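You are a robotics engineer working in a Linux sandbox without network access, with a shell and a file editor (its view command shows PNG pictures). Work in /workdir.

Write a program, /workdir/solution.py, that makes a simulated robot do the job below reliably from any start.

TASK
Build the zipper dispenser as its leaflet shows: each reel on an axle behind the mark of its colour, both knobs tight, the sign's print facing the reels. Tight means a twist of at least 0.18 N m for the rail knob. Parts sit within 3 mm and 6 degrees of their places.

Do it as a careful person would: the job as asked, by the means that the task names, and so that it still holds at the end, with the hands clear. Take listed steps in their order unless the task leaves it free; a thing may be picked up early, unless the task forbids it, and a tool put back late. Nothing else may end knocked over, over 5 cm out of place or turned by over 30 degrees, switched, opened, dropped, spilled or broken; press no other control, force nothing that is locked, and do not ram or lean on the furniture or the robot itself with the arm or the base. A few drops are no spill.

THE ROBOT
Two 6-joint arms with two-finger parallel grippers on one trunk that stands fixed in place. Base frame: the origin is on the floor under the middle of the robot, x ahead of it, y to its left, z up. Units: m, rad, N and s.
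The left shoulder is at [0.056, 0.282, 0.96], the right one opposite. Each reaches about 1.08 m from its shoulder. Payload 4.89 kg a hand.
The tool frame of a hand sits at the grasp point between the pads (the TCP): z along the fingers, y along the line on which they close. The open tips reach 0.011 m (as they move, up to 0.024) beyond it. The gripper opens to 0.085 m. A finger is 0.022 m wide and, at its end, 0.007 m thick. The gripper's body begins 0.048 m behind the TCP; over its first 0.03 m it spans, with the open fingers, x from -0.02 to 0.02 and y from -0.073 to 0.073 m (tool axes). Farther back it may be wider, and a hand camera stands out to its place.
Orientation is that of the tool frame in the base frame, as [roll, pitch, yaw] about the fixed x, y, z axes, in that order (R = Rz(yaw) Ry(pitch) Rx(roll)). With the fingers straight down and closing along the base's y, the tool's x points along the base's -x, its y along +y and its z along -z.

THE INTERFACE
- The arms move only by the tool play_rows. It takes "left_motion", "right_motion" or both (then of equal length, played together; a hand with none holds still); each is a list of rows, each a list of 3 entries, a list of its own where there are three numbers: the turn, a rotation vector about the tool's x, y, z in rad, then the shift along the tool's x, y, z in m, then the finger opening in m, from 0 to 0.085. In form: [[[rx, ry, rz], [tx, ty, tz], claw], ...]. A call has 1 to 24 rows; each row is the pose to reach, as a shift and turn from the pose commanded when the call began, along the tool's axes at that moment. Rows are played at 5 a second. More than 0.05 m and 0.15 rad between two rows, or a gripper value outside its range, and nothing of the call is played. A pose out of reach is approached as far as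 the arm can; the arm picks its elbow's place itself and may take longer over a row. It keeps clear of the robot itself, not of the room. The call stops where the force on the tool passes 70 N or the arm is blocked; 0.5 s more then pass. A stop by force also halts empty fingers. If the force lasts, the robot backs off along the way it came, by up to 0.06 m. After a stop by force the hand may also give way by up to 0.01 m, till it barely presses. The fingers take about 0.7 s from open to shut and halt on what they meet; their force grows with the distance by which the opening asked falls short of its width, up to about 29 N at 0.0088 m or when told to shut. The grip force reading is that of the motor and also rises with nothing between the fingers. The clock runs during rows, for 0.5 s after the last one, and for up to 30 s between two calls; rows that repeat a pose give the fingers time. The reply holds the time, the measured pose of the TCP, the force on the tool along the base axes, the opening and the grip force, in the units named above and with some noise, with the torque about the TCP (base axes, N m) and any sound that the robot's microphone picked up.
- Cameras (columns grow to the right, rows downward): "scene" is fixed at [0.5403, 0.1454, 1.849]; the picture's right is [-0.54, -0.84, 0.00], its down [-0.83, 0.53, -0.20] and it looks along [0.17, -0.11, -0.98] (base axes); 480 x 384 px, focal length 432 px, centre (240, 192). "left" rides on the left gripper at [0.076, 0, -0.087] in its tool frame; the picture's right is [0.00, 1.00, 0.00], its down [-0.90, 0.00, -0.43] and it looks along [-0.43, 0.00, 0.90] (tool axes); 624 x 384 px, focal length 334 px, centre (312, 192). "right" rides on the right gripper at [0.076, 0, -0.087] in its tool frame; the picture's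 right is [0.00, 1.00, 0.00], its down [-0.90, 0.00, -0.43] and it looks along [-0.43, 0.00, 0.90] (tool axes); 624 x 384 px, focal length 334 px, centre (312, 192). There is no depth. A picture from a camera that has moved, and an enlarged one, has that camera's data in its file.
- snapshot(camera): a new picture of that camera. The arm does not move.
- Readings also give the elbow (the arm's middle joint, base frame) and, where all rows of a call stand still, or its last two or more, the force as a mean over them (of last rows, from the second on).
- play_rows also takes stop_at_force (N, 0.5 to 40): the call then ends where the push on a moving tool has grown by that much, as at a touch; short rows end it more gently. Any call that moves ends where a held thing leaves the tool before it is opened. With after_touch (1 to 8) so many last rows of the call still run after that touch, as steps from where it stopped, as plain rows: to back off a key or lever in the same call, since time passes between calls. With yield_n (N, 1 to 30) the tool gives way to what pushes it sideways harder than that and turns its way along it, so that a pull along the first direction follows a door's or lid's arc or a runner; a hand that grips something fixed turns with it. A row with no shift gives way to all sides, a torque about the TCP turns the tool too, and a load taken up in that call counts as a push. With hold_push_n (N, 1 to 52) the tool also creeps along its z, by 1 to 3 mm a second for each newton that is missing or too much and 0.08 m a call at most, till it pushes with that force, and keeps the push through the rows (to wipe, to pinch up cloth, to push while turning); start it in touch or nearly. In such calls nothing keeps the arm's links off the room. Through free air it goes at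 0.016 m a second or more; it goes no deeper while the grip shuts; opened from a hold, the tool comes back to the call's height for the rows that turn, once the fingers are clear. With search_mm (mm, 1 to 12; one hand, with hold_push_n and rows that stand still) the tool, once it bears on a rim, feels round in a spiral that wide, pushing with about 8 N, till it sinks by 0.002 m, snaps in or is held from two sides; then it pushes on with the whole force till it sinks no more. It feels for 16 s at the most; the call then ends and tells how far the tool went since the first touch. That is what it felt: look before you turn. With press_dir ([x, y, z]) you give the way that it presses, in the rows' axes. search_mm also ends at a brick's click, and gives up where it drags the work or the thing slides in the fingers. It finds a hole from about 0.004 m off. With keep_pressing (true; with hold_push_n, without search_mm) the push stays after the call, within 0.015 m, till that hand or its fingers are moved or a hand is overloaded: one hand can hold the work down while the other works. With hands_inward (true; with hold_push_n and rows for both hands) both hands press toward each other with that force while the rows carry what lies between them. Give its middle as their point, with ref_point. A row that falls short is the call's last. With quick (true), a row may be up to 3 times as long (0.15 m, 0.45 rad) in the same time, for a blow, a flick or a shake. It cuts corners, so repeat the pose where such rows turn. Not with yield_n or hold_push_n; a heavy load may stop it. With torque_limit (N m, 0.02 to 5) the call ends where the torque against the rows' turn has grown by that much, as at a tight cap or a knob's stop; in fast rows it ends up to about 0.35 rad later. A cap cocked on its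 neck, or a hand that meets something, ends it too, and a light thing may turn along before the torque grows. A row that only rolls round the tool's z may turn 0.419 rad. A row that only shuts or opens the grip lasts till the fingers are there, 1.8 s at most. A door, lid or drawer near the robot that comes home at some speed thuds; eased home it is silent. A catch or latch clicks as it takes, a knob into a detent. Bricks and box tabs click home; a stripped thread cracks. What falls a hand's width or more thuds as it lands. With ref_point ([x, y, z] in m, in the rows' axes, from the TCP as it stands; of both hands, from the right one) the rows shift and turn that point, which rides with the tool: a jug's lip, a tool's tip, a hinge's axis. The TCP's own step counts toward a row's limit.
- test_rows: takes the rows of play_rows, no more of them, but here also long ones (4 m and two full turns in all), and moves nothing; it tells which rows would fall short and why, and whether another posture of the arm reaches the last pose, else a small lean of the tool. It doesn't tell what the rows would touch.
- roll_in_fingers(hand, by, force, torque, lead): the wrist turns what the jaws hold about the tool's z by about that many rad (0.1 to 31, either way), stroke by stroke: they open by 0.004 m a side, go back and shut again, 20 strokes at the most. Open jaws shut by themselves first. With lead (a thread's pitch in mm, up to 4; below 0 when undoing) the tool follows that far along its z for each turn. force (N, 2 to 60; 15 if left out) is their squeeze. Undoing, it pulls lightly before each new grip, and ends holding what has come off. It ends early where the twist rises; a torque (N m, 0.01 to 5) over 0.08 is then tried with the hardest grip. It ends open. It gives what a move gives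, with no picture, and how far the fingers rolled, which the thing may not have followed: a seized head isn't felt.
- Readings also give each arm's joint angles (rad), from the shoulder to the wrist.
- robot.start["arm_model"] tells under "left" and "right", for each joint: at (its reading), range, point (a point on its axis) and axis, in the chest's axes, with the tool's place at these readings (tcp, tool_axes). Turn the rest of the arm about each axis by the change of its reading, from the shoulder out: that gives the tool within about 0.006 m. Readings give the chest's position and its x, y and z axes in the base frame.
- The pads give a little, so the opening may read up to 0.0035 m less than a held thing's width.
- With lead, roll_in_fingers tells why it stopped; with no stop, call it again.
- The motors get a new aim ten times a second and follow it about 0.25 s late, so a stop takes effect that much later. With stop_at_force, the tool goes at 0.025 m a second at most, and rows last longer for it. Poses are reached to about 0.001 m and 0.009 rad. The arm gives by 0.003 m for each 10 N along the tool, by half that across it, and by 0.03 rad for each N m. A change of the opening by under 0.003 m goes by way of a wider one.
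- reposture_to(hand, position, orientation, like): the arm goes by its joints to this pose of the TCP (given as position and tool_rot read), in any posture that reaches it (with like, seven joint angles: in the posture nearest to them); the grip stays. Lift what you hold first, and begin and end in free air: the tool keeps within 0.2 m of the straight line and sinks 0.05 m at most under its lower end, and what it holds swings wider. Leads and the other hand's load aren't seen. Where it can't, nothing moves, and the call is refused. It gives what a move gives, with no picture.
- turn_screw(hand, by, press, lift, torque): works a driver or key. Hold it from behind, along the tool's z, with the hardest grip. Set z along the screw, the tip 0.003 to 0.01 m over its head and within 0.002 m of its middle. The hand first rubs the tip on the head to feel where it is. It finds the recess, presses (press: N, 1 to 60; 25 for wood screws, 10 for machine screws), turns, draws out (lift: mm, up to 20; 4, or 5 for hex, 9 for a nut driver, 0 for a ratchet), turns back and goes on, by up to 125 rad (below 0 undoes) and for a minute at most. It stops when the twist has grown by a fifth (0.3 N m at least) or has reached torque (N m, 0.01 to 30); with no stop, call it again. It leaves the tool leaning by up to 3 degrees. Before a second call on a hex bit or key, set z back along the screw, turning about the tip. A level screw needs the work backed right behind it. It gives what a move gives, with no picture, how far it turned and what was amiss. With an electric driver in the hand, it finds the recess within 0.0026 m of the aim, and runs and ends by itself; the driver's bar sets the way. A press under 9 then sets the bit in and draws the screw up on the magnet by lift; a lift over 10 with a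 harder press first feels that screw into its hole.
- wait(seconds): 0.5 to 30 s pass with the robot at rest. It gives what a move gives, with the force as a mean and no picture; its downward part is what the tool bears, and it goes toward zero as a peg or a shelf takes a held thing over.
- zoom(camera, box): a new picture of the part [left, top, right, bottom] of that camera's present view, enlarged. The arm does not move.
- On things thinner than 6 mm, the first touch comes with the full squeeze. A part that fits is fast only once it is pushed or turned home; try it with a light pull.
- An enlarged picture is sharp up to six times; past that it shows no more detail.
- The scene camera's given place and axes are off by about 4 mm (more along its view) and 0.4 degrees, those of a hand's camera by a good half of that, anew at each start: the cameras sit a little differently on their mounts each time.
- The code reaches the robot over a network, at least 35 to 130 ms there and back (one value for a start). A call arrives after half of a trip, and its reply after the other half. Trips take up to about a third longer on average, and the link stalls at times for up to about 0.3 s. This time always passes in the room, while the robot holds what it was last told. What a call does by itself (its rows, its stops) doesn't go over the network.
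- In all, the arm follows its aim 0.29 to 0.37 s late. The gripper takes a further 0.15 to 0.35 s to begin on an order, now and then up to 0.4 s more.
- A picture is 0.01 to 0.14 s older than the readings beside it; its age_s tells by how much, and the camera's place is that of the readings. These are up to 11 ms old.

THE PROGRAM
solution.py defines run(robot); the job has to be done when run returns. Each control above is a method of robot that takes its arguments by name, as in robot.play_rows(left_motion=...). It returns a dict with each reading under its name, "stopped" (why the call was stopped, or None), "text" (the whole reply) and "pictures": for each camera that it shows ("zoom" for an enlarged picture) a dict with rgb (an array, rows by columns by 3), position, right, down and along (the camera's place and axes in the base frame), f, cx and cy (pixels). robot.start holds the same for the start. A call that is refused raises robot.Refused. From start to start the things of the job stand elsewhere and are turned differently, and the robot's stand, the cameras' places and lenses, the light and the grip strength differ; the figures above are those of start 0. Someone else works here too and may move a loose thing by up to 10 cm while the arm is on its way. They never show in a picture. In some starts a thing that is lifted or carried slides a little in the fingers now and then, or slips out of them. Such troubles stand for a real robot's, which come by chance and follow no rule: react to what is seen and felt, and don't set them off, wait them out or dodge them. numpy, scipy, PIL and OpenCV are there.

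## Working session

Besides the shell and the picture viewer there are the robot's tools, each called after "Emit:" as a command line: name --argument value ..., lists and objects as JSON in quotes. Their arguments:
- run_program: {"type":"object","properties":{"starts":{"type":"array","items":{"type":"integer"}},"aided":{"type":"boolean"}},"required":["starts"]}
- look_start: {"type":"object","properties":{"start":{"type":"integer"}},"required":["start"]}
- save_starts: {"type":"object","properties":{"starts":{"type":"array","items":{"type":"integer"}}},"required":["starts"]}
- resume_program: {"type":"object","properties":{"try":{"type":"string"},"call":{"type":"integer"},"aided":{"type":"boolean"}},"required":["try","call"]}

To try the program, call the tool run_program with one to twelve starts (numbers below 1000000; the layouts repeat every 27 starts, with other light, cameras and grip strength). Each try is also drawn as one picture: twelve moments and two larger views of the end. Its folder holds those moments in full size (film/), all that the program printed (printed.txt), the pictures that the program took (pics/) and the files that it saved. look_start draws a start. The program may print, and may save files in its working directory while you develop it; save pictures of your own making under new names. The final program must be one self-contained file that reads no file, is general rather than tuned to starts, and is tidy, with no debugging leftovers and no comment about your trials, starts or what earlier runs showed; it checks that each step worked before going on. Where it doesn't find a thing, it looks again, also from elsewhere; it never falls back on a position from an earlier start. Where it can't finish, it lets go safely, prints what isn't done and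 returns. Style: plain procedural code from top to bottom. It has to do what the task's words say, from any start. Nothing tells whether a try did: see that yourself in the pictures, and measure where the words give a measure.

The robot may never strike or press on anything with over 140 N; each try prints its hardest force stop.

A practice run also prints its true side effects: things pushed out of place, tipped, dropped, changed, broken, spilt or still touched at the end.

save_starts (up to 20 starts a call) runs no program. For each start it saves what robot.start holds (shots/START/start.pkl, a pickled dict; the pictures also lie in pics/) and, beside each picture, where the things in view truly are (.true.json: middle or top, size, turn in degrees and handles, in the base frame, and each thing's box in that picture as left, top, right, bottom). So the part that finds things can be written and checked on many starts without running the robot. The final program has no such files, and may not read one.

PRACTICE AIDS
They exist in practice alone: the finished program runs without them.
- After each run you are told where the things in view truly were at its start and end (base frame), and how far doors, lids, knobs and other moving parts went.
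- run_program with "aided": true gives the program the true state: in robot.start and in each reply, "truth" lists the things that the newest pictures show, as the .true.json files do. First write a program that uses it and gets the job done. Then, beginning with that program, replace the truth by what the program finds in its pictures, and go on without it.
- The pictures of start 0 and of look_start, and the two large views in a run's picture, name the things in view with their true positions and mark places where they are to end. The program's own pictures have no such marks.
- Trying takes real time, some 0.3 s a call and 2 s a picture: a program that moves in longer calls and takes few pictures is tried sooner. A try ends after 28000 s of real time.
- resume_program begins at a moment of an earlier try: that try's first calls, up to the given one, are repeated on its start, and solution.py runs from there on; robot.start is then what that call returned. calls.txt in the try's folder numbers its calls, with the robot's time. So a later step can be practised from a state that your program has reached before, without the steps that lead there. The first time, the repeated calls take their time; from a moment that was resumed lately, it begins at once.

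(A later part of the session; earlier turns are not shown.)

```bash
cd /workdir; cat src/p5_grasp.py; cat src/p6_task.py
```

```text
# ---------------------------------------------------------- planning grasps

APPROACH = 0.06
ROOM = 0.013
ALL_ROUND = range(0, 360, 15)
# Ways to grip: closing axis, width, points between the pads, how far the tips
# pass these (all in mm), and the turns of the fingers about the closing axis.
GRIPS = {
    "upright": [(EY, 24, [(0, 0, z) for z in (56, 46, 34, 16)], (3, 8, 14), ALL_ROUND),
                (EX, 50, [(0, 0, z) for z in (56, 46, 34, 16)], (0, 4, 8, 14), ALL_ROUND)],
    "rail": [(EX, 16, [(0, y, 10) for y in (0, 15, -15, 30, -30)], (3, 6), range(-40, 41, 10))],
    "knob": [(EX, 25, [(0, 0, 10)], (0, 3, 6), ALL_ROUND)],
    "axle": [(EX, 12, [(0, 0, 28)], (3.5, 6), (90, 80, 70, 60))],
    "reel": [(EZ, 26, [(0, 0, 0)], (-23, -27), (0,))],
    "sign": [(EX, 5, [(0, y, 135) for y in range(-60, 61, 20)], (10, 18), range(-90, 91, 10))],
}
CROWDING = [np.inf, 1.5, 0.7, 0.3, 0.1, 0.03, 0]


@functools.lru_cache(None)
def grasps_for(kind):
    """Tool poses in a part's frame, the widths they grip, and how poor their hold is."""
    solids, found = MODELS[kind]["solids"], []
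    for closing, width, points, depths, turns in GRIPS[kind]:
        reach = tip_reach(width * MM)
        pads = np.array([[(x, s * (width / 2 - 2), z) for x in np.linspace(-10, 10, 9) for z in np.arange(-37, 0, 2)]
                         for s in (1, -1)]) * MM + reach * EZ
        palm = skin(hand_solids(width * MM), 0.007)
        palm = palm[(palm[:, 2] < reach - 0.04) & (palm[:, 2] > -0.13)]
        for point, depth, degrees, side in itertools.product(points, depths, turns, (1, -1)):
            z = spot(turn(np.radians(degrees) * closing), -EX if closing[2] else -EZ)
            G = frame(z, np.cross(side * closing, z), np.array(point) * MM + (depth * MM - reach) * z)
            touching = place(G, pads)[gap_to(solids, place(G, pads)) < 0]
            if len(touching) > 3 and gap_to(solids, place(G, palm)).min() > 4 * MM:
                lever = touching.mean(0) - solids[0][0][:3, 3]
                found.append((G, width * MM, len(touching), np.linalg.norm(lever * (10, 10, 2))))
    poses, widths, touch, lever = map(np.array, zip(*found))
    return poses, widths, 0.4 * np.log(touch.max() / touch) + lever


def same_poses(kind, T):
    spins = [turn(a * EZ) for a in np.radians(ALL_ROUND)] if MODELS[kind]["round"] else [np.eye(4)]
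    return np.array([T @ same @ spin for same in MODELS[kind]["same"] for spin in spins])


def end_costs(kind, poses, ways, field, wanted=True, most_lean=1.15):
    """For each hand and grasp, the cost of the best of these poses of a part, and which that is.

    ways holds, for each pose, the straight way by which the part comes or goes.
    """
    grasps, widths, _ = grasps_for(kind)
    tools = poses[:, None] @ grasps
    lean = np.arccos(np.clip(-tools[..., 2, 2], -1, 1))
    way = np.array([shift(w) for w in ways])[:, None]
    checks = [(tools, ROOM), (tools, 0), (way @ tools, 0), (tools @ shift(-APPROACH * EZ), ROOM),
              (tools @ shift(-APPROACH / 2 * EZ), ROOM), ((way + np.eye(4)) / 2 @ tools, 0)]
    results = []
    for hand in HANDS:
        q, reached = arm_joints(hand, tools)
        costs = 0.7 * lean ** 2 + 0.03 * np.abs(q[..., 5]) + 2 * np.maximum(0.65 - q[..., 2], 0)
        reached &= (lean < most_lean) & wanted & (np.abs(q[..., 5]) < JOINT_RANGE[5, 1] - 0.15)
        gaps = np.where(reached, GAPS[-1], -1.0)
        for (where, extra), width in itertools.product(checks, np.unique(widths)):
            live = (gaps >= 0) & (widths == width)
            gaps[live] = np.minimum(gaps[live], clearance(
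                hand, where[live], min(width + extra, WIDEST), field, [PARKED[other(hand)]]))
        costs += np.take(CROWDING, np.searchsorted(GAPS, gaps, "right"))
        results.append((costs.min(0), poses[costs.argmin(0)]))
    return tuple(map(np.array, zip(*results)))


def way_out(part):
    """The straight way by which a part is lifted from where it lies."""
    up = part["pose"][:3, 2] if part["kind"] == "sign" and part["pose"][2, 2] > 0.95 else EZ
    return up * {"reel": 0.035, "sign": 0.045}.get(part["kind"], 0.025)


def pick_costs(part, field, wanted=True):
    poses = same_poses(part["kind"], part["pose"])
    return end_costs(part["kind"], poses, [way_out(part)] * len(poses), field, wanted)


def best_plan(kind, picking, placing):
    """The hand and grasp that serve best at both ends of a move."""
    grasps, widths, own = grasps_for(kind)
    costs = picking[0] + placing[0] + own
    at = np.unravel_index(costs.argmin(), costs.shape)
    return {"cost": costs[at], "hand": HANDS[at[0]], "grip": inv(grasps[at[1]]), "width": widths[at[1]],
            "from": picking[1][at], "to": placing[1][at]}


def free_spots(part, field):
    """Level places on the bench with room round them."""
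    chart = STATE["map"]
    ground = np.maximum(chart["heights"], field[0])
    rough = (cv2.dilate(ground, disc(0.006)) - cv2.erode(ground, disc(0.006)) > 4 * MM)
    rough |= (ground > chart["tray"] + 3 * MM) | ~ndimage.binary_closing(chart["known"], disc(0.006))
    room = ndimage.distance_transform_edt(~rough) * CELL
    points = cell_points(cv2.blur(chart["heights"], (9, 9)))
    worth = np.minimum(room, 0.07) - 0.1 * np.linalg.norm(points - STATE["base"]["pose"][:3, 3] + 0.08 * EX, axis=-1)
    worth[room < 0.03] = -np.inf
    spots = []
    while len(spots) < 4 and np.isfinite(worth.max()):
        spots.append(points[np.unravel_index(worth.argmax(), worth.shape)])
        worth[np.linalg.norm(points - spots[-1], axis=-1) < 0.1] = -np.inf
    return spots


def plan_by_way_of_rest(part, picking, placing, field):
    """A move to a free spot from which the part can be gripped better."""
    kind, own = part["kind"], grasps_for(part["kind"])[2]
    rests = {"upright": (np.eye(4), turn(np.pi / 2 * EX), turn(np.pi / 2 * EY)), "axle": (turn(np.pi / 2 * EX),),
             "knob": (np.eye(4), turn(np.pi / 2 * EX)), "rail": (np.eye(4),)}.get(kind, ())
    wanted = False
    for costs in (picking[0].min(0) + own, placing[0].min(0) + own):
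        wanted |= np.isfinite(costs) & (costs <= np.sort(costs)[:50][-1])
    best = {"cost": np.inf}
    for at, (rank, rest), yaw in itertools.product(free_spots(part, field), enumerate(rests), range(0, 360, 30)):
        T = turn(np.radians(yaw) * EZ) @ rest
        corners = skin(moved(T, MODELS[kind]["solids"]), 0.004)
        T = shift(at - np.r_[corners[:, :2].mean(0), corners[:, 2].min()]) @ T
        resting = pick_costs({"kind": kind, "pose": T}, field, wanted)
        plan = best_plan(kind, picking, resting)
        plan["cost"] += min(best_plan(kind, resting, placing)["cost"], 20 + rank) + 1.5
        best = min(best, plan, key=lambda p: p["cost"])
    return dict(best, rest=True)


# ---------------------------------------------------------- handling parts

def let_go(hand):
    """Opens the fingers and backs the hand off along them."""
    part = STATE["held"].pop(hand, None)
    set_claw(hand, (part["width"] if part else float(reading(hand, "grip_width"))) + ROOM)
    backs = [tool(hand) @ shift(-back * APPROACH * EZ) for back in (1, 0.7, 0.4, 0.1)]
    go_straight(hand, next((T for T in backs if arm_joints(hand, T)[1]), backs[-1]), 0.012)


def refit(part, views, others, slack, axes=np.eye(4), good=0.6):
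    """The best fit near a part's pose, with wider guesses where the first is poor."""
    best = fit(part, views, 2.5 * MM, others, slack, axes)
    steps = np.random.default_rng(0).normal(size=(30, 2, 3)) * np.reshape(slack, (2, 3))
    for step in steps if best["support"] < good else ():
        guess = dict(part, pose=nudged(part["pose"], (step @ axes[:3, :3].T).ravel(), axes[:3, 3]))
        tried = fit(guess, views, 3 * MM, others, slack, axes)
        best = tried if tried["support"] > best["support"] + 0.03 else best
    return best


IN_FINGERS = (0.004, 0.0005, 0.004, 0.01, 0.1, 0.01)


def check_hold(hand):
    part = STATE["held"][hand]
    if not -4.5 * MM < reading(hand, "grip_width") - part["width"] < 3 * MM:
        raise Trouble(f"the {part['kind']} isn't in the fingers")


def own_view(hand):
    """A view of the held part by the hand that holds it."""
    part = STATE["held"][hand]
    point = spot(tool(hand), 0.035 * EZ) if part["kind"] in ("rail", "sign") else middle_of(part)
    return picture(hand, point, {"knob": 0.12, "axle": 0.13}.get(part["kind"], 0.2))


def check_grip(hand):
    """Makes sure that the part is still held, and finds how it sits in the fingers."""
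    check_hold(hand)
    part = STATE["held"][hand]
    seen = refit(part, [own_view(hand)], (), IN_FINGERS, tool(hand))
    if seen["support"] > 0.45:
        part["pose"], part["grip"] = seen["pose"], inv(tool(hand)) @ seen["pose"]


def pick_up(part, plan):
    hand, grasp = plan["hand"], plan["from"] @ inv(plan["grip"])
    park(other(hand))
    set_claw(hand, plan["width"] + ROOM)
    if not travel(hand, grasp @ shift(-APPROACH * EZ)):
        raise Trouble(f"there is no way to the {part['kind']}")
    others = all_solids([part])
    view = dict(picture(hand, spot(grasp, 0.015 * EZ), 0.16), slack=0.2 * MM)
    seen = fit(part, part["views"] + [view], 2 * MM, others)
    if fit(seen, [view], 1 * MM, others, (0.0005,) * 3 + (0.01,) * 3)["support"] < 0.3:
        raise Trouble(f"the {part['kind']} has been moved")
    grasp = seen["pose"] @ inv(part["pose"]) @ grasp
    part["pose"] = seen["pose"] @ inv(part["pose"]) @ plan["from"]
    settle(hand, grasp @ shift(-APPROACH * EZ))
    go_straight(hand, grasp, 0.005, stop_at_force=5)
    if distance(tool(hand), grasp) > 4 * MM:
        go_straight(hand, grasp @ shift(-APPROACH * EZ))
        raise Trouble(f"the fingers met something at the {part['kind']}")
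    set_claw(hand, 0)
    part.update(grip=inv(tool(hand)) @ part["pose"], width=plan["width"])
    STATE["held"][hand] = part
    check_hold(hand)
    stopped = go_straight(hand, shift(way_out(part)) @ tool(hand), 0.005, stop_at_force=25)
    if stopped:
        raise Trouble(f"the {part['kind']} didn't come up: {stopped}")
    check_grip(hand)


def tool_for(hand, T):
    """The pose of the hand that puts its part at T."""
    return T @ inv(STATE["held"][hand]["grip"])


def carry(hand, goal, way):
    """Brings the held part to where its straight way to the goal begins."""
    short_of = shift(way + 0.015 * unit(way)) @ goal
    if not travel(hand, tool_for(hand, short_of)):
        raise Trouble(f"there is no way for the {STATE['held'][hand]['kind']}")
    check_grip(hand)
    settle(hand, tool_for(hand, short_of))
    go_straight(hand, tool_for(hand, shift(way) @ goal), 0.004, stop_at_force=4)


def on_anchor(view, anchor, others):
    """A view with its camera's pose set by what it shows of a part that stands still."""
    seen = fit(anchor, [view], 2 * MM, others, (0.0015,) * 3 + (0.004,) * 3)
    correction = anchor["pose"] @ inv(seen["pose"])
    return dict(view, pose=correction @ view["pose"], correction=correction, support=seen["support"],
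                slack=0.2 * MM if seen["support"] > 0.4 else view["slack"])


def line_up(hand, goal, way, anchor, sights):
    """Sets the held part exactly before its goal, as both cameras see it against the anchor.

    sights are sets of points that the other hand is to look at.
    """
    part = STATE["held"][hand]
    others = all_solids([part, anchor])
    views = [own_view(hand)]
    for points in sights:
        view = look(other(hand), points, 0.17, (), views, 0.9, [tool(hand), tool_for(hand, goal)])
        views += [view] if view else []
    views = [on_anchor(view, anchor, others + solids_of(part)) for view in views]
    if max(view["support"] for view in views) < 0.35:
        raise Trouble(f"the {anchor['kind']} isn't where it was")
    expected = dict(part, pose=views[0]["correction"] @ part["pose"])
    seen = refit(expected, views, others + solids_of(anchor), IN_FINGERS, tool(hand))
    part["grip"] = inv(tool(hand)) @ (seen if seen["support"] > 0.4 else expected)["pose"]
    settle(hand, tool_for(hand, shift(way) @ goal))
    check_hold(hand)
    return views


def push(hand, goal, way, force, stride=1.5 * MM, beyond=3 * MM):
    """Moves the held part toward its goal till it meets a force; gives the distance left."""
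    go_straight(hand, tool_for(hand, shift(-beyond * unit(way)) @ goal), stride, stop_at_force=force)
    check_hold(hand)
    return (STATE["held"][hand]["pose"] - goal)[:3, 3] @ unit(way)


def set_down(hand, goal):
    """Lays the held part on the bench."""
    carry(hand, goal, 0.008 * EZ)
    push(hand, goal, EZ, 2.5, 1 * MM, 5 * MM)
    let_go(hand)


def choose(kind, placing, suits):
    """The loose part of a kind that is easiest to move, found and seen from close by."""
    loose = [part for part in STATE["parts"] if part["kind"] == kind and not part.get("placed") and suits(part)]
    if loose:
        part = loose[0] if len(loose) == 1 else min(
            loose, key=lambda p: best_plan(kind, pick_costs(p, obstacles([p])), placing)["cost"])
        if not inspect(part):
            raise Trouble(f"the {kind} isn't where it was")
        return part
    for part in [part for part in STATE["doubtful"] if part["kind"] == kind]:
        if inspect(part) and suits(part):
            adopt(part)
            return part
    raise Trouble(f"no {kind} is to be seen")


def fetch(kind, goals, ways, suits=lambda part: True, most_lean=1.15):
    """Picks up a part so that it can go to one of its goals; gives the hand and that goal."""
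    placing = end_costs(kind, goals, ways, obstacles(), most_lean=most_lean)
    part = choose(kind, placing, suits)
    for _ in range(4):
        field = obstacles([part])
        picking, placing = pick_costs(part, field), end_costs(kind, goals, ways, field, most_lean=most_lean)
        plan = best_plan(kind, picking, placing)
        if plan["cost"] > 3.5:
            plan = min(plan, plan_by_way_of_rest(part, picking, placing, field), key=lambda p: p["cost"])
        if np.isinf(plan["cost"]):
            break
        pick_up(part, plan)
        if not plan.get("rest"):
            return plan["hand"], plan["to"]
        set_down(plan["hand"], plan["to"])
        if not inspect(part):
            raise Trouble(f"the {kind} didn't stay where it was laid")
    raise Trouble(f"the {kind} can't be gripped where it lies")


# --------------------------------------------------------------- the steps

def begin(robot):
    pictures = robot.start["pictures"]
    STATE.update(robot=robot, readings=dict(robot.start), held={}, parts=[], refuted=[],
                 claw={hand: WIDEST for hand in HANDS}, mount={camera: np.eye(4) for camera in pictures},
                 white={hand: np.full(3, 200.0) for hand in HANDS})
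    STATE["lens"] = {camera: make_view(shot, camera, (), WIDEST if camera in HANDS else None)
                     for camera, shot in pictures.items()}


def confirm(part, goal, most=2 * MM):
    """Looks whether a part that was let go sits at its goal, and notes it as placed."""
    part["pose"] = goal
    others = all_solids([part, STATE["base"]])
    views = [on_anchor(picture(hand, middle_of(part), 0.22), STATE["base"], others + solids_of(part))
             for hand in HANDS if not is_parked(hand)]
    seen = refit(part, views, others + solids_of(STATE["base"]), (0.003,) * 3 + (0.05,) * 3, goal)
    away, turned = offness(seen, goal)
    if seen["support"] < 0.45 or away > most or turned > 0.07:
        raise Trouble(f"the {part['kind']} doesn't sit in its place")
    part["placed"] = True


def fit_upright(mortise):
    goals, way = same_poses("upright", on_base(mortise)), 0.022 * EZ
    hand, goal = fetch("upright", goals, [way] * len(goals))
    part = STATE["held"][hand]
    carry(hand, goal, way)
    line_up(hand, goal, way, STATE["base"], [place(shift(way) @ goal, skin([box((-18, 18), (-7, 7), (-18, 30))], 0.015))])
    left = push(hand, goal, way, 8)
    log("left", left * 1000, reading(hand, "ft_force"), reading(hand, "moment") * 1000)
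    left = push(hand, goal, way, 15, 1 * MM, 6 * MM)
    log("left", left * 1000, reading(hand, "ft_force"), reading(hand, "moment") * 1000)
    let_go(hand)
    confirm(part, goal)
```

```bash
cd /workdir; cat dev/tail_common.py dev/tail_log.py dev/tail_a.py dev/tail_r.py dev/tail_s.py dev/ed.py dev/vt.py dev/t4.py dev/t5.py dev/t6.py tr.py; ls runs; ls; df -h /workdir | tail -1
```

```text
# ======================= development only
import pickle, time, os, sys
np.set_printoptions(precision=1,suppress=True,linewidth=200)
DEV={'calls':0,'t0':time.time(),'n':0}
_call=call
def call(name,**kw):
    DEV['calls']+=1
    r=_call(name,**kw)
    if r.get('stopped'): print(f"   [{DEV['calls']}] {name} stopped:",r['stopped'][:170])
    if 'truth' in r: DEV['truth']=r['truth']
    return r
def log(*a): print(f"[{DEV['calls']} t={STATE['readings'].get('t',0):.0f} real={time.time()-DEV['t0']:.0f}]",*a,flush=True)
class Pk(pickle.Pickler):
    def persistent_id(self,o):
        if isinstance(o,dict) and 'tones' in o:
            if 'file' not in o:
                DEV['n']+=1;o['file']=f"{DEV['dir']}/v{DEV['calls']}_{DEV['n']}.pkl"
                pickle.dump({k:v for k,v in o.items() if k!='tones'},open(os.path.basename(o['file']),'wb'))
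            return o['file']
        if o is STATE.get('robot'): return 'robot'
class Uk(pickle.Unpickler):
    memo_={}
    def persistent_load(self,f):
        if f=='robot': return None
        if f not in self.memo_:
            v=pickle.load(open(f,'rb'));v['tones']=tones_of(v['rgb']);v.setdefault('slack',0.0006);self.memo_[f]=v
        return self.memo_[f]
def checkpoint(tag):
    with open(f"ck_{DEV['calls']}_{tag}.pkl",'wb') as f: Pk(f).dump(STATE)
    log('checkpoint',tag)
def restore(path,robot=None):
    STATE.clear();STATE.update(Uk(open(path,'rb')).load());STATE['robot']=robot
    DEV['calls']=int(os.path.basename(path).split('_')[1])
    if robot is not None: STATE['readings'].update(robot.start)
def show(part): 
    T=part['pose'];return f"{part['kind']} {middle_of(part)*1000} tilt {np.degrees(np.arccos(np.clip(T[2,2],-1,1))):.1f} yaw {np.degrees(np.arctan2(T[1,0],T[0,0])):.1f} sup {part.get('support',0):.2f}"
def overlay(name,views,parts,others=()):
    ims=[]
    for view in views:
        im=view['rgb'].copy()
        for part in parts:
            if len(views)>1 and 'correction' not in view: part=fit(part,[dict(view,slack=1e-5)],1.5*MM,others,(0.0006,)*3+(1e-4,)*3)
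            pts,miss,_,pix,found=match_edges(part,view,1.2*MM,list(others)+[s for p in parts if p is not part for s in solids_of(p)])
            ok=found&(np.abs(miss)<np.hypot(0.7*pix,0.35*MM))
            for p,o in zip(project(view,pts),ok): cv2.circle(im,tuple(int(round(x*16)) for x in p),22,(0,255,0) if o else (255,0,0),-1,cv2.LINE_AA,4)
        ims.append(im)
    cv2.imwrite(f"o{DEV['calls']:04d}_{name}.jpg",np.hstack(ims)[...,::-1])
DEV['dir']=os.getcwd()
def wrap(name,after):
    f=globals()[name]
    def g(*a,**k):
        t=time.process_time();r=f(*a,**k);after(r,time.process_time()-t,*a,**k);return r
    globals()[name]=g
def after_inspect(r,t,part):
    log('inspect',r,show(part),f'cpu {t:.1f}')
    overlay('inspect_'+part['kind'],DEV['views'][-3:] if not r else part['views'],[part],all_solids([part]))
wrap('inspect',after_inspect)
DEV['views']=[]
def after_picture(r,t,*a,**k): DEV['views']=DEV['views'][-3:]+[r]
wrap('picture',after_picture)
def after_refit(r,t,part,views,others,slack,axes=np.eye(4),**k):
    d=inv(axes)@r['pose']@inv(part['pose'])@axes
    who=sys._getframe(2).f_code.co_name
    log(' refit',who,part['kind'],f"sup {r['support']:.2f}",'moved',(middle_of(r)-middle_of(part))@axes[:3,:3]*1000,np.degrees(turn_vector(d)),'anchor',[(v['camera'][0],round(float(v['support']),2),(spot(v['correction'],middle_of(part))-middle_of(part))*1000) for v in views if 'correction' in v])
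    overlay(who+'_'+part['kind'],views,[r]+([STATE['base']] if who!='check_grip' else []),all_solids([p for p in STATE['parts'] if p['kind']=='base' or distance(p['pose'],part['pose'])<0.008]))
wrap('refit',after_refit)
_pick_up=pick_up
def pick_up(part,plan):
    G=plan['from']@inv(plan['grip']);H=plan['to']@inv(plan['grip'])
    log('plan',plan['hand'],f"cost {plan['cost']:.2f} w {plan['width']*1000:.0f}",'rest' if plan.get('rest') else '','z pick',G[:3,2]*100,'z place',H[:3,2]*100,'tcp in part',inv(plan['grip'])[:3,3]*1000,'to',plan['to'][:3,3]*1000)
    _pick_up(part,plan)
    log(' picked, width',reading(plan['hand'],'grip_width')*1000,'force',reading(plan['hand'],'ft_force'))
def after_survey(r,t):
    log('survey',len(STATE['map']['views']),f'cpu {t:.0f}')
    for p in STATE['parts']: print('    ',show(p),f"lik {p.get('likeness',0):.2f}")
    for p in STATE['doubtful']:
        if p['support']>0.4: print('     ?',show(p),f"lik {p.get('likeness',0):.2f}")
    H=obstacles()[0]
    im=cv2.applyColorMap(np.clip((H-0.72)*1300,0,255).astype(np.uint8),cv2.COLORMAP_TURBO)[::-1,::-1]
    cv2.imwrite(f"map{DEV['calls']}.png",np.hstack([im,np.clip(STATE['map']['colours']*220,0,255).astype(np.uint8)[::-1,::-1,::-1]]))
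wrap('survey',after_survey)
_settle=settle
def settle(hand,goal):
    c=DEV['calls'];_settle(hand,goal);log('  settle calls',DEV['calls']-c,(tool(hand)-goal)[:3,3]*1000,turn_vector(tool(hand)@inv(goal))*1000)
def run(robot):
    begin(robot)
    ok=find_base(list(STATE['lens'].values()))
    log('base',ok,show(STATE['base']))
    survey();checkpoint('survey')
    for m in MORTISES:
        try: fit_upright(m)
        except Trouble as e:
            log('TROUBLE',e);break
        checkpoint('upright')
_set_claw=set_claw
def set_claw(hand,o):
    w=_set_claw(hand,o);log('  claw',hand,round(o*1000,1),'->',round(w*1000,1),reading(hand,'finger_force'));return w
def run(robot):
    restore('/workdir/runs/007_start0/ck_127_survey.pkl',robot)
    for m in MORTISES:
        try: fit_upright(m)
        except Trouble as e:
            log('TROUBLE',e);print(robot.wait(seconds=1)['text']);break
        checkpoint('upright')
def run(robot):
    begin(robot);h='right'
    def raw(T,n=1):
        rows=[[turn_vector(T).tolist(),T[:3,3].tolist(),0.085]]*n
        return call('play_rows',right_motion=rows)
    def err(tag):
        print(tag,*STATE['readings']['right_position'],'|',*STATE['readings']['right_tool_rot'],'|',*STATE['readings']['right_joint angles'])
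    G=shift((0.7,-0.2,1.1))@turn(-0.9*EZ)@turn(0.3*EY)@DOWN
    go_straight(h,G,0.04);raw(np.eye(4),3);err('arrive')
    R=tool(h)[:3,:3]
    for i in range(12): raw(shift(R.T@(0.0003*EZ)),2);err('z')
    for i in range(12): raw(shift(R.T@(0.0003*EX)),2);err('x')
    for i in range(12): raw(turn(R.T@(0.002*EZ)),2);err('rz')
    for i in range(12): raw(turn(R.T@(0.002*EX)),2);err('rx')
class F:
    def __init__(s,name): s.name='/workdir/src/'+name; s.t=open(s.name).read()
    def rep(s,a,b):
        assert s.t.count(a)==1,(a,s.t.count(a)); s.t=s.t.replace(a,b); s.save()
    def fn(s,name,text):
        "replace a whole top-level function"
        a=s.t.index('def '+name+'('); b=s.t.find('\n\n\n',a); b=len(s.t) if b<0 else b
        s.t=s.t[:a]+text.strip('\n')+(s.t[b:] or '\n'); s.save()
    def save(s): open(s.name,'w').write(s.t)
p1,p2,p3,p4,p5,p6=[F(n) for n in ('p1_shapes.py','p2_vision.py','p3_motion.py','p4_survey.py','p5_grasp.py','p6_task.py')]
import sys,pickle,time,glob,os
os.environ['OMP_NUM_THREADS']='1'
for f in sorted(glob.glob('/workdir/src/p*.py')): exec(compile(open(f).read(),f,'exec'))
from PIL import Image
np.set_printoptions(precision=2,suppress=True,linewidth=200)
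def save(ims,cols=1,name='/tmp/a.png'):
    w=max(i.shape[1] for i in ims);h=max(i.shape[0] for i in ims)
    M=np.zeros((h*((len(ims)+cols-1)//cols),w*cols,3),np.uint8)
    for k,i in enumerate(ims):
        if i.ndim==2: i=np.dstack([i]*3)
        M[(k//cols)*h:(k//cols)*h+i.shape[0],(k%cols)*w:(k%cols)*w+i.shape[1]]=i
    Image.fromarray(M).save(name)
def hcol(H):
    im=cv2.applyColorMap(np.clip((np.nan_to_num(H,nan=0.72)-0.72)*1750,0,255).astype(np.uint8),cv2.COLORMAP_TURBO)[::-1,::-1,::-1].copy()
    return im
def ccol(C): return np.clip(C*220,0,255).astype(np.uint8)[::-1,::-1].copy()
def reset():
    STATE.clear();STATE.update(mount={c:np.eye(4) for c in HANDS+('scene',)},white={c:np.full(3,200.) for c in HANDS+('scene',)})
def draw(view,parts,others=(),k=1):
    im=cv2.resize(view['rgb'],None,fx=k,fy=k,interpolation=cv2.INTER_CUBIC)
    for part in parts:
        pts,miss,_,pix,found=match_edges(part,view,1.2*MM,others)
        ok=found&(np.abs(miss)<np.hypot(0.7*pix,0.35*MM))
        for p,o in zip((project(view,pts)+0.5)*k-0.5,ok): cv2.circle(im,tuple(int(round(x*16)) for x in p),16,(0,255,0) if o else (255,0,0),-1,cv2.LINE_AA,4)
    return im
exec(open('/workdir/dev/tail_common.py').read())
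exec(open('/workdir/dev/vt.py').read())
import json
def truth(s):
    T={}
    for f in sorted(glob.glob(f'/workdir/shots/{s}/pics/*.true.json')):
        for t in json.load(open(f))['things']: T[(t['name'],tuple(t['centre']))]=t
    return list(T.values())
CEN={'upright':(0,0,0.025),'rail':(0,0,0.007),'knob':(0,0,0.01),'axle':(0,0,0),'reel':(0,0,0),'sign':(0,0,0.075)}
KEY={'upright':'upright','rail':'guide rail','knob':'knob','axle':'axle','reel':'tape reel','sign':'header sign'}
if __name__=='__main__':
  for s in map(int,sys.argv[2:]):
    STATE.clear();STATE.update(pickle.load(open(f'st_{s}.pkl','rb')));TR=truth(s)
    others=[STATE['base']]
    print('==',s)
    for kind,n in (('sign',1),('reel',4),('rail',1),('upright',5),('axle',4),('knob',2)):
        if sys.argv[1]!='all' and kind not in sys.argv[1]: continue
        t=time.time();F=search_parts(kind,n+2,others);others+=F[:n]
        print(kind,round(time.time()-t,1))
        for i,p in enumerate(F):
            c=spot(p['pose'],CEN[kind]);c_=[x for x in TR if KEY[kind] in x['name']]
            b=min(c_,key=lambda x:np.linalg.norm(np.array(x['centre'])-c))
            print('  ' if i<n else '    x',np.round(c*1000),'sup %.2f lik %.2f'%(p['support'],p['likeness']),'tilt %.0f'%np.degrees(np.arccos(p['pose'][2,2])),'| err',np.round((c-b['centre'])*1000,1),b['tilt'])
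exec(open('/workdir/dev/vt.py').read())
for k in GRIPS:
    t=time.time();G,w,c=grasps_for(k);print(k,len(G),np.percentile(c,[0,25,50,100]),time.time()-t)
print(len(hand_points(24)))
st,SV,H,C=pickle.load(open('map_0.pkl','rb'));STATE.update(st)
for v in SV: v['tones']=tones_of(v['rgb'])
t=time.time();STATE['map']=make_map(SV);print(time.time()-t)
STATE.update(parts=[],held={},claw={'left':0,'right':0},readings={})
def settool(h,T): STATE['readings'].update({h+'_position':T[:3,3],h+'_tool_rot':Rotation.from_matrix(T[:3,:3]).as_euler('xyz'),h+'_grip_width':0.0})
for h in HANDS:
    settool(h,PARKED[h]);q,ok=arm_joints(h,PARKED[h]);T,P=arm_shape(h,q);print(h,q,ok,np.abs(T-PARKED[h]).max(),P[:,1].max())
adopt(STATE['base'])
import cProfile,pstats
pr=cProfile.Profile();pr.enable()
for kind,n in COUNTS.items():
    for p in search_parts(kind,n+2,STATE["parts"])[:n]: adopt(p);print(kind,middle_of(p)*1000,p["support"])
pr.disable();pstats.Stats(pr).sort_stats('cumtime').print_stats(8)
pickle.dump(dict(STATE),open('/tmp/w0.pkl','wb'))
import resource;print(resource.getrusage(0).ru_maxrss/1000)
exec(open('/workdir/dev/vt.py').read())
restore('/workdir/runs/007_start0/ck_127_survey.pkl')
M=STATE['map']
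i,j=cells_of(np.array([0.66,-0.28,0]));w=np.s_[i-50:i+50,j-70:j+70]
ims=[hcol(x[w]) for x in (M['heights'],np.where(M['known'],M['heights'],np.nan),M['clutter'],filled(M['clutter'])[0])]
save([cv2.resize(i,None,fx=4,fy=4,interpolation=0) for i in ims],2)
import json,glob,pickle,sys
import numpy as np
for s in sys.argv[1:]:
    st=pickle.load(open(f'shots/{s}/start.pkl','rb'))
    T={}
    for f in sorted(glob.glob(f'shots/{s}/pics/*.true.json')):
        for t in json.load(open(f))['things']:
            T[(t['name'],tuple(t['centre']))]=t
    print('== start',s,'L',st['left_position'],'R',st['right_position'],'cam',st['pictures']['scene']['position'],st['pictures']['scene']['f'],st['pictures']['left']['f'],st['pictures']['right']['f'], st['chest position'])
    ref=[t for t in T.values() if t['name'].startswith('black')][0]
    print('   black',ref['centre'],ref['yaw'])
    for t in T.values():
        d=np.round(np.array(t['centre'])-ref['centre'],3)
        if 'upright' in t['name'] or 'rail' in t['name'] or 'knob' in t['name'] or 'sign' in t['name'] or 'base' in t['name']:
            print('  ',t['name'],t['centre'],'rel',d[:2],t['yaw'],t['tilt'],t['foot_top_z'])
001_start0
003_start0
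004_start0
004_start1
004_start10
004_start4
004_start5
004_start6
004_start7
004_start8
004_start9
005_start0
006_start0
007_start0
008_start0
009_start0
010_start0
011_start0
__pycache__
build.sh
dev
mont.py
pics
runs
shots
solution.py
src
start0
tr.py
/dev/vda        252G  4.8G   77G   6% /
```

View /workdir/start0/pics/000_scene.png

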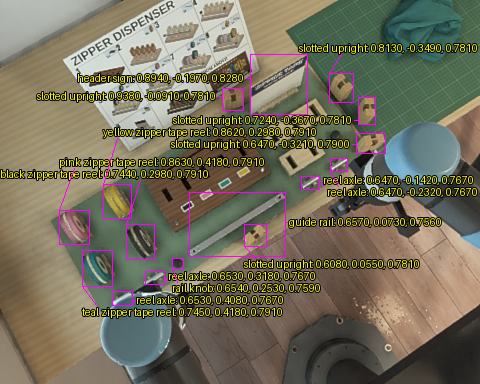

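```bash
cd /workdir; python3 tr.py 0 1 2 3 4 5 6 7 8 9 10 11 2>&1 | head -170; ls shots; cat runs/011_start0/printed.txt | head -60
```

```text
== start 0 L [0.555, 0.2714, 1.0648] R [0.5461, -0.126, 1.0684] cam [0.5403 0.1454 1.849 ] 432.0 334.1 334.1 [0.0, 0.0001, 0.9599]
   black [0.744, 0.298, 0.791] 180.0
   slotted upright [0.724, -0.367, 0.781] rel [-0.02  -0.665] 57.0 0 [0.74, 0.822]
   slotted upright [0.813, -0.349, 0.781] rel [ 0.069 -0.647] 94.0 0 [0.74, 0.822]
   slotted upright [0.938, -0.091, 0.781] rel [ 0.194 -0.389] -18.0 0 [0.74, 0.822]
   slotted upright [0.608, 0.055, 0.781] rel [-0.136 -0.243] 8.0 0 [0.74, 0.822]
   slotted upright [0.647, -0.321, 0.79] rel [-0.097 -0.619] 159.0 0 [0.749, 0.831]
   guide rail [0.657, 0.073, 0.756] rel [-0.087 -0.225] -90.0 0 [0.749, 0.763]
   header sign [0.894, -0.197, 0.828] rel [ 0.15  -0.495] -90.0 3 [0.753, 0.903]
   rail knob [0.654, 0.253, 0.759] rel [-0.09  -0.045] -90.0 0 [0.749, 0.769]
== start 1 L [0.6575, 0.1952, 1.0258] R [0.6123, -0.3299, 1.0344] cam [ 0.537  -0.3205  1.7843] 365.4 334.1 334.1 [0.0, 0.0, 0.9601]
   black [0.794, 0.198, 0.791] 180.0
   slotted upright [1.035, -0.314, 0.781] rel [ 0.241 -0.512] 148.0 0 [0.74, 0.822]
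   slotted upright [0.987, -0.389, 0.781] rel [ 0.193 -0.587] 164.0 0 [0.74, 0.822]
   slotted upright [0.86, -0.407, 0.791] rel [ 0.066 -0.605] -16.0 3 [0.748, 0.833]
   slotted upright [0.652, -0.191, 0.781] rel [-0.142 -0.389] 14.0 0 [0.74, 0.822]
   slotted upright [0.77, -0.426, 0.79] rel [-0.024 -0.624] 58.0 0 [0.749, 0.831]
   guide rail [0.707, -0.027, 0.756] rel [-0.087 -0.225] -90.0 0 [0.749, 0.763]
   header sign [0.944, -0.297, 0.828] rel [ 0.15  -0.495] -90.0 3 [0.753, 0.903]
   rail knob [0.704, 0.153, 0.759] rel [-0.09  -0.045] -90.0 0 [0.749, 0.769]
== start 2 L [0.6734, 0.3299, 1.0912] R [0.5189, -0.2118, 1.0563] cam [ 0.5685 -0.0668  1.8407] 377.6 334.1 334.1 [0.0001, 0.0, 0.9601]
   black [0.744, 0.298, 0.791] 180.0
   slotted upright [0.66, -0.325, 0.79] rel [-0.084 -0.623] 72.0 0 [0.749, 0.831]
   slotted upright [0.762, -0.315, 0.79] rel [ 0.018 -0.613] 177.0 0 [0.749, 0.831]
   slotted upright [0.965, -0.043, 0.752] rel [ 0.221 -0.341] -24.0 90 [0.74, 0.764]
   slotted upright [0.956, -0.197, 0.781] rel [ 0.212 -0.495] 14.0 0 [0.74, 0.822]
   slotted upright [0.606, -0.147, 0.781] rel [-0.138 -0.445] 158.0 0 [0.74, 0.822]
   guide rail [0.635, 0.072, 0.756] rel [-0.109 -0.226] 88.0 0 [0.749, 0.763]
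   header sign [0.894, -0.197, 0.828] rel [ 0.15  -0.495] -90.0 3 [0.753, 0.903]
   rail knob [0.654, 0.253, 0.759] rel [-0.09  -0.045] -90.0 0 [0.749, 0.769]
== start 3 L [0.6337, 0.3765, 1.07] R [0.5972, -0.2629, 1.0647] cam [0.5436 0.149  1.8254] 409.2 334.1 334.1 [0.0, -0.0001, 0.9601]
   black [0.744, 0.298, 0.791] 180.0
   slotted upright [0.939, 0.01, 0.781] rel [ 0.195 -0.288] 6.0 0 [0.74, 0.822]
   slotted upright [0.655, -0.291, 0.79] rel [-0.089 -0.589] 86.0 0 [0.749, 0.831]
   slotted upright [0.915, -0.071, 0.79] rel [ 0.171 -0.369] -168.0 0 [0.749, 0.831]
   slotted upright [0.727, -0.351, 0.781] rel [-0.017 -0.649] -85.0 0 [0.74, 0.822]
   slotted upright [0.955, -0.177, 0.781] rel [ 0.211 -0.475] -52.0 0 [0.74, 0.822]
   guide rail [0.657, 0.073, 0.756] rel [-0.087 -0.225] -90.0 0 [0.749, 0.763]
   header sign [0.894, -0.197, 0.828] rel [ 0.15  -0.495] -90.0 3 [0.753, 0.903]
   rail knob [0.661, 0.241, 0.759] rel [-0.083 -0.057] -88.0 0 [0.749, 0.769]
== start 4 L [0.5804, 0.2511, 1.0218] R [0.6515, -0.4296, 1.0636] cam [0.5544 0.0885 1.8148] 421.6 334.1 334.1 [-0.0, 0.0, 0.9599]
   black [0.744, 0.198, 0.791] -180.0
   slotted upright [0.81, -0.45, 0.781] rel [ 0.066 -0.648] 10.0 0 [0.74, 0.822]
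   slotted upright [0.719, -0.463, 0.781] rel [-0.025 -0.661] 135.0 0 [0.74, 0.822]
   slotted upright [0.951, -0.143, 0.76] rel [ 0.207 -0.341] 28.0 84 [0.744, 0.777]
   slotted upright [0.945, -0.298, 0.781] rel [ 0.201 -0.496] -21.0 0 [0.74, 0.822]
   slotted upright [0.602, -0.141, 0.781] rel [-0.142 -0.339] -179.0 0 [0.74, 0.822]
   guide rail [0.657, -0.027, 0.756] rel [-0.087 -0.225] -90.0 0 [0.749, 0.763]
   header sign [0.894, -0.297, 0.828] rel [ 0.15  -0.495] -90.0 3 [0.753, 0.903]
   rail knob [0.654, 0.153, 0.759] rel [-0.09  -0.045] -90.0 0 [0.749, 0.769]
== start 5 L [0.5057, 0.3201, 1.0692] R [0.6862, -0.2642, 1.0278] cam [0.5577 0.0397 1.833 ] 421.0 334.1 334.1 [0.0, -0.0003, 0.9601]
   black [0.744, 0.298, 0.791] 180.0
   slotted upright [0.973, -0.247, 0.781] rel [ 0.229 -0.545] -64.0 0 [0.74, 0.822]
   slotted upright [0.738, -0.366, 0.781] rel [-0.006 -0.664] -97.0 0 [0.74, 0.822]
   slotted upright [0.642, -0.303, 0.79] rel [-0.102 -0.601] 91.0 0 [0.749, 0.831]
   slotted upright [0.717, -0.132, 0.792] rel [-0.027 -0.43 ] -90.0 0 [0.751, 0.833]
   slotted upright [0.742, -0.245, 0.778] rel [-0.002 -0.543] -85.0 92 [0.757, 0.798]
   guide rail [0.657, 0.073, 0.756] rel [-0.087 -0.225] -90.0 0 [0.749, 0.763]
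   header sign [0.894, -0.197, 0.828] rel [ 0.15  -0.495] -90.0 3 [0.753, 0.903]
   rail knob [0.654, 0.253, 0.759] rel [-0.09  -0.045] -90.0 0 [0.749, 0.769]
== start 6 L [0.5325, 0.3049, 1.0158] R [0.5945, -0.2397, 1.0758] cam [ 0.3278 -0.0136  1.7882] 475.5 334.1 334.1 [0.0, 0.0001, 0.96]
   black [0.744, 0.298, 0.791] 180.0
   slotted upright [0.607, -0.332, 0.781] rel [-0.137 -0.63 ] 34.0 0 [0.74, 0.822]
   slotted upright [0.859, -0.31, 0.79] rel [ 0.115 -0.608] 76.0 0 [0.749, 0.831]
   slotted upright [0.969, -0.037, 0.779] rel [ 0.225 -0.335] -78.0 53 [0.732, 0.826]
   slotted upright [0.656, -0.398, 0.752] rel [-0.088 -0.696] -118.0 90 [0.74, 0.764]
   guide rail [0.657, 0.073, 0.756] rel [-0.087 -0.225] -90.0 0 [0.749, 0.763]
   header sign [0.894, -0.197, 0.828] rel [ 0.15  -0.495] -90.0 3 [0.753, 0.903]
   rail knob [0.654, 0.253, 0.759] rel [-0.09  -0.045] -90.0 0 [0.749, 0.769]
   rail knob [0.717, -0.272, 0.759] rel [-0.027 -0.57 ] -90.0 0 [0.749, 0.769]
== start 7 L [0.5189, 0.2121, 0.9947] R [0.5932, -0.2511, 1.0709] cam [0.458  0.1605 1.775 ] 412.1 334.1 334.1 [0.0001, -0.0001, 0.9598]
   black [0.744, 0.198, 0.791] 180.0
   slotted upright [0.953, -0.28, 0.781] rel [ 0.209 -0.478] 70.0 0 [0.74, 0.822]
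   slotted upright [0.707, -0.446, 0.781] rel [-0.037 -0.644] 94.0 0 [0.74, 0.822]
   slotted upright [0.957, -0.034, 0.754] rel [ 0.213 -0.232] -125.0 93 [0.74, 0.768]
   slotted upright [0.717, -0.232, 0.792] rel [-0.027 -0.43 ] -90.0 0 [0.751, 0.833]
   slotted upright [0.862, -0.364, 0.788] rel [ 0.118 -0.562] 170.0 25 [0.746, 0.831]
   guide rail [0.657, -0.027, 0.756] rel [-0.087 -0.225] -90.0 0 [0.749, 0.763]
   header sign [0.897, -0.297, 0.828] rel [ 0.153 -0.495] -90.0 6 [0.753, 0.903]
   rail knob [0.654, 0.153, 0.759] rel [-0.09  -0.045] -90.0 0 [0.749, 0.769]
== start 8 L [0.6588, 0.3046, 1.0718] R [0.6719, -0.3352, 1.0358] cam [ 0.4204 -0.0412  1.8214] 456.1 334.1 334.1 [0.0, -0.0, 0.9599]
   black [0.744, 0.298, 0.791] 180.0
   slotted upright [0.891, -0.316, 0.79] rel [ 0.147 -0.614] -90.0 0 [0.749, 0.831]
   slotted upright [0.747, -0.079, 0.786] rel [ 0.003 -0.377] -89.0 35 [0.745, 0.826]
   slotted upright [0.753, -0.347, 0.758] rel [ 0.009 -0.645] -90.0 92 [0.74, 0.775]
   slotted upright [0.658, -0.3, 0.79] rel [-0.086 -0.598] 175.0 0 [0.749, 0.831]
   slotted upright [0.717, -0.197, 0.792] rel [-0.027 -0.495] -90.0 0 [0.751, 0.833]
   guide rail [0.602, -0.083, 0.747] rel [-0.142 -0.381] 93.0 0 [0.74, 0.754]
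   header sign [0.894, -0.197, 0.828] rel [ 0.15  -0.495] -90.0 3 [0.753, 0.903]
   rail knob [0.654, 0.253, 0.759] rel [-0.09  -0.045] -90.0 0 [0.749, 0.769]
== start 9 L [0.559, 0.2645, 0.9973] R [0.6564, -0.2582, 1.0723] cam [ 0.5439 -0.0087  1.8418] 414.9 334.1 334.1 [-0.0001, -0.0, 0.9601]
   black [0.744, 0.298, 0.791] 180.0
   slotted upright [0.706, -0.363, 0.781] rel [-0.038 -0.661] -105.0 0 [0.74, 0.822]
   slotted upright [0.802, -0.197, 0.792] rel [ 0.058 -0.495] -90.0 0 [0.751, 0.833]
   slotted upright [0.945, -0.201, 0.781] rel [ 0.201 -0.499] -9.0 0 [0.74, 0.822]
   slotted upright [0.861, -0.126, 0.787] rel [ 0.117 -0.424] 177.0 32 [0.746, 0.828]
   slotted upright [0.717, -0.197, 0.792] rel [-0.027 -0.495] -90.0 0 [0.751, 0.833]
   guide rail [0.657, 0.073, 0.756] rel [-0.087 -0.225] -90.0 0 [0.749, 0.763]
   header sign [0.897, -0.197, 0.828] rel [ 0.153 -0.495] -90.0 6 [0.753, 0.903]
   rail knob [0.654, 0.253, 0.759] rel [-0.09  -0.045] -90.0 0 [0.749, 0.769]
== start 10 L [0.6794, 0.3129, 1.0662] R [0.6918, -0.2764, 1.0477] cam [ 0.2238 -0.7534  1.2342] 467.8 334.1 334.1 [0.0001, -0.0, 0.9598]
   black [0.744, 0.298, 0.791] 180.0
   slotted upright [0.802, -0.359, 0.781] rel [ 0.058 -0.657] 125.0 0 [0.74, 0.822]
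   slotted upright [0.964, 0.059, 0.757] rel [ 0.22  -0.239] 172.0 78 [0.737, 0.777]
   slotted upright [0.69, -0.402, 0.752] rel [-0.054 -0.7  ] -73.0 90 [0.74, 0.764]
   slotted upright [0.851, -0.271, 0.791] rel [ 0.107 -0.569] -100.0 3 [0.748, 0.833]
   slotted upright [0.952, -0.242, 0.781] rel [ 0.208 -0.54 ] -120.0 0 [0.74, 0.822]
   guide rail [0.657, 0.073, 0.756] rel [-0.087 -0.225] -90.0 0 [0.749, 0.763]
   header sign [0.894, -0.197, 0.828] rel [ 0.15  -0.495] -90.0 3 [0.753, 0.903]
   rail knob [0.654, 0.253, 0.759] rel [-0.09  -0.045] -90.0 0 [0.749, 0.769]
== start 11 L [0.5828, 0.3328, 1.0044] R [0.6542, -0.1948, 1.0649] cam [0.3707 0.0733 1.7909] 401.8 334.1 334.1 [0.0002, -0.0001, 0.96]
   black [0.744, 0.298, 0.791] 180.0
   slotted upright [0.718, -0.351, 0.781] rel [-0.026 -0.649] -115.0 0 [0.74, 0.822]
   slotted upright [0.857, -0.326, 0.79] rel [ 0.113 -0.624] -173.0 0 [0.749, 0.831]
   slotted upright [0.964, -0.208, 0.781] rel [ 0.22  -0.506] -19.0 0 [0.74, 0.822]
   slotted upright [0.717, -0.132, 0.792] rel [-0.027 -0.43 ] -90.0 0 [0.751, 0.833]
   slotted upright [0.644, -0.348, 0.781] rel [-0.1   -0.646] -174.0 0 [0.74, 0.822]
   guide rail [0.683, 0.063, 0.756] rel [-0.061 -0.235] 93.0 0 [0.749, 0.763]
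   header sign [0.894, -0.197, 0.828] rel [ 0.15  -0.495] -90.0 3 [0.753, 0.903]
   rail knob [0.654, 0.253, 0.759] rel [-0.09  -0.045] -90.0 0 [0.749, 0.769]
0
1
10
11
2
3
4
5
6
7
8
9
arrive 0.6992 -0.2009 1.1 | -3.14 -0.302 2.241 | 0.042 0.492 0.0 1.042 1.349 1.328 0.92
z 0.6991 -0.1996 1.1002 | -3.14 -0.302 2.241 | 0.044 0.492 0.0 1.042 1.351 1.328 0.922
z 0.6998 -0.2001 1.1008 | -3.14 -0.302 2.241 | 0.044 0.494 0.0 1.035 1.347 1.328 0.922
z 0.6998 -0.2001 1.1008 | -3.14 -0.302 2.241 | 0.044 0.494 0.0 1.035 1.347 1.328 0.922
z 0.6998 -0.2001 1.1008 | -3.14 -0.302 2.241 | 0.044 0.494 0.0 1.035 1.347 1.328 0.922
z 0.6998 -0.2001 1.1018 | -3.14 -0.302 2.241 | 0.044 0.494 0.0 1.033 1.344 1.328 0.922
z 0.7003 -0.1991 1.1017 | -3.138 -0.302 2.241 | 0.044 0.497 0.0 1.03 1.344 1.328 0.922
z 0.7003 -0.1991 1.1018 | -3.14 -0.302 2.241 | 0.044 0.496 0.0 1.03 1.344 1.328 0.922
z 0.6999 -0.2002 1.1029 | -3.14 -0.302 2.241 | 0.044 0.494 0.0 1.03 1.342 1.328 0.922
z 0.6999 -0.2002 1.1028 | -3.14 -0.302 2.241 | 0.044 0.494 0.0 1.03 1.342 1.328 0.922
z 0.6999 -0.2002 1.1028 | -3.14 -0.302 2.241 | 0.044 0.494 0.0 1.03 1.342 1.328 0.922
z 0.6999 -0.1999 1.104 | -3.14 -0.302 2.241 | 0.044 0.494 0.0 1.028 1.339 1.328 0.922
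z 0.6999 -0.1999 1.104 | -3.14 -0.302 2.241 | 0.044 0.494 0.0 1.028 1.339 1.328 0.922
x 0.6998 -0.2 1.1048 | -3.14 -0.302 2.241 | 0.044 0.496 0.0 1.025 1.337 1.328 0.922
x 0.7013 -0.2001 1.1046 | -3.138 -0.302 2.241 | 0.044 0.499 0.0 1.018 1.333 1.328 0.922
x 0.7004 -0.1992 1.1038 | -3.14 -0.302 2.241 | 0.044 0.497 0.0 1.025 1.339 1.328 0.922
x 0.7012 -0.1997 1.1037 | -3.14 -0.302 2.241 | 0.044 0.499 0.0 1.021 1.337 1.328 0.922
x 0.7014 -0.1999 1.1047 | -3.14 -0.302 2.241 | 0.044 0.499 0.0 1.019 1.335 1.328 0.922
x 0.702 -0.1991 1.1046 | -3.14 -0.302 2.241 | 0.045 0.501 0.0 1.016 1.333 1.328 0.922
x 0.7026 -0.1994 1.1047 | -3.14 -0.302 2.241 | 0.044 0.503 0.0 1.012 1.333 1.328 0.922
x 0.7026 -0.1994 1.1047 | -3.14 -0.302 2.241 | 0.044 0.503 0.0 1.012 1.333 1.328 0.922
x 0.7026 -0.1994 1.1047 | -3.14 -0.302 2.241 | 0.044 0.503 0.0 1.012 1.333 1.328 0.922
x 0.7036 -0.1999 1.1047 | -3.14 -0.302 2.241 | 0.044 0.504 0.0 1.011 1.332 1.328 0.922
x 0.7036 -0.1998 1.1047 | -3.14 -0.302 2.241 | 0.044 0.504 0.0 1.011 1.332 1.328 0.922
x 0.7032 -0.2008 1.1047 | -3.14 -0.302 2.241 | 0.042 0.503 0.0 1.012 1.332 1.328 0.92
rz 0.7032 -0.2008 1.1046 | -3.14 -0.302 2.241 | 0.042 0.503 0.0 1.012 1.332 1.328 0.92
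rz 0.7032 -0.2008 1.1046 | -3.14 -0.302 2.241 | 0.042 0.503 0.0 1.012 1.332 1.328 0.92
rz 0.7036 -0.2001 1.1048 | -3.14 -0.302 2.25 | 0.044 0.506 0.0 1.005 1.328 1.33 0.913
rz 0.7036 -0.2001 1.1048 | -3.14 -0.302 2.25 | 0.044 0.506 0.0 1.005 1.328 1.33 0.913
rz 0.7037 -0.2 1.1038 | -3.14 -0.302 2.25 | 0.044 0.506 0.0 1.009 1.33 1.33 0.913
rz 0.7036 -0.2 1.1038 | -3.14 -0.302 2.25 | 0.044 0.506 0.0 1.009 1.33 1.33 0.913
rz 0.7036 -0.2 1.1038 | -3.14 -0.302 2.25 | 0.044 0.506 0.0 1.009 1.33 1.33 0.913
rz 0.7028 -0.1995 1.1037 | -3.14 -0.302 2.259 | 0.045 0.506 0.0 1.009 1.328 1.332 0.906
rz 0.7027 -0.1995 1.105 | -3.14 -0.302 2.259 | 0.045 0.506 0.0 1.005 1.325 1.332 0.906
rz 0.7036 -0.1999 1.1048 | -3.14 -0.302 2.259 | 0.044 0.508 0.0 1.002 1.325 1.332 0.904
rz 0.7039 -0.2003 1.1039 | -3.14 -0.302 2.259 | 0.044 0.508 0.0 1.005 1.326 1.332 0.904
rz 0.7038 -0.2003 1.1039 | -3.14 -0.302 2.267 | 0.045 0.51 0.0 1.002 1.323 1.333 0.895
rx 0.7039 -0.2003 1.1039 | -3.14 -0.302 2.267 | 0.045 0.51 0.0 1.002 1.323 1.333 0.895
rx 0.7039 -0.2003 1.1039 | -3.14 -0.302 2.267 | 0.045 0.51 0.0 1.002 1.323 1.333 0.895
rx 0.7039 -0.2004 1.1039 | 3.134 -0.306 2.271 | 0.042 0.506 0.0 1.011 1.332 1.326 0.892
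rx 0.7038 -0.2004 1.1039 | 3.134 -0.306 2.271 | 0.042 0.506 0.0 1.011 1.332 1.326 0.892
rx 0.7038 -0.2004 1.1039 | 3.134 -0.306 2.271 | 0.042 0.506 0.0 1.011 1.332 1.326 0.892
rx 0.7038 -0.2004 1.1039 | 3.134 -0.306 2.271 | 0.042 0.506 0.0 1.011 1.332 1.326 0.892
rx 0.7038 -0.2004 1.1039 | 3.134 -0.306 2.271 | 0.042 0.506 0.0 1.011 1.332 1.326 0.892
rx 0.7042 -0.1994 1.105 | 3.129 -0.316 2.272 | 0.038 0.508 0.0 1.005 1.325 1.314 0.887
rx 0.7043 -0.1995 1.105 | 3.129 -0.316 2.272 | 0.038 0.508 0.0 1.005 1.325 1.316 0.887
rx 0.7037 -0.2003 1.1039 | 3.129 -0.316 2.272 | 0.038 0.506 0.0 1.012 1.328 1.316 0.885
rx 0.7037 -0.2002 1.1039 | 3.129 -0.316 2.272 | 0.038 0.506 0.0 1.012 1.328 1.316 0.885
rx 0.7028 -0.1997 1.1039 | 3.129 -0.316 2.272 | 0.038 0.504 0.0 1.014 1.33 1.316 0.887
```

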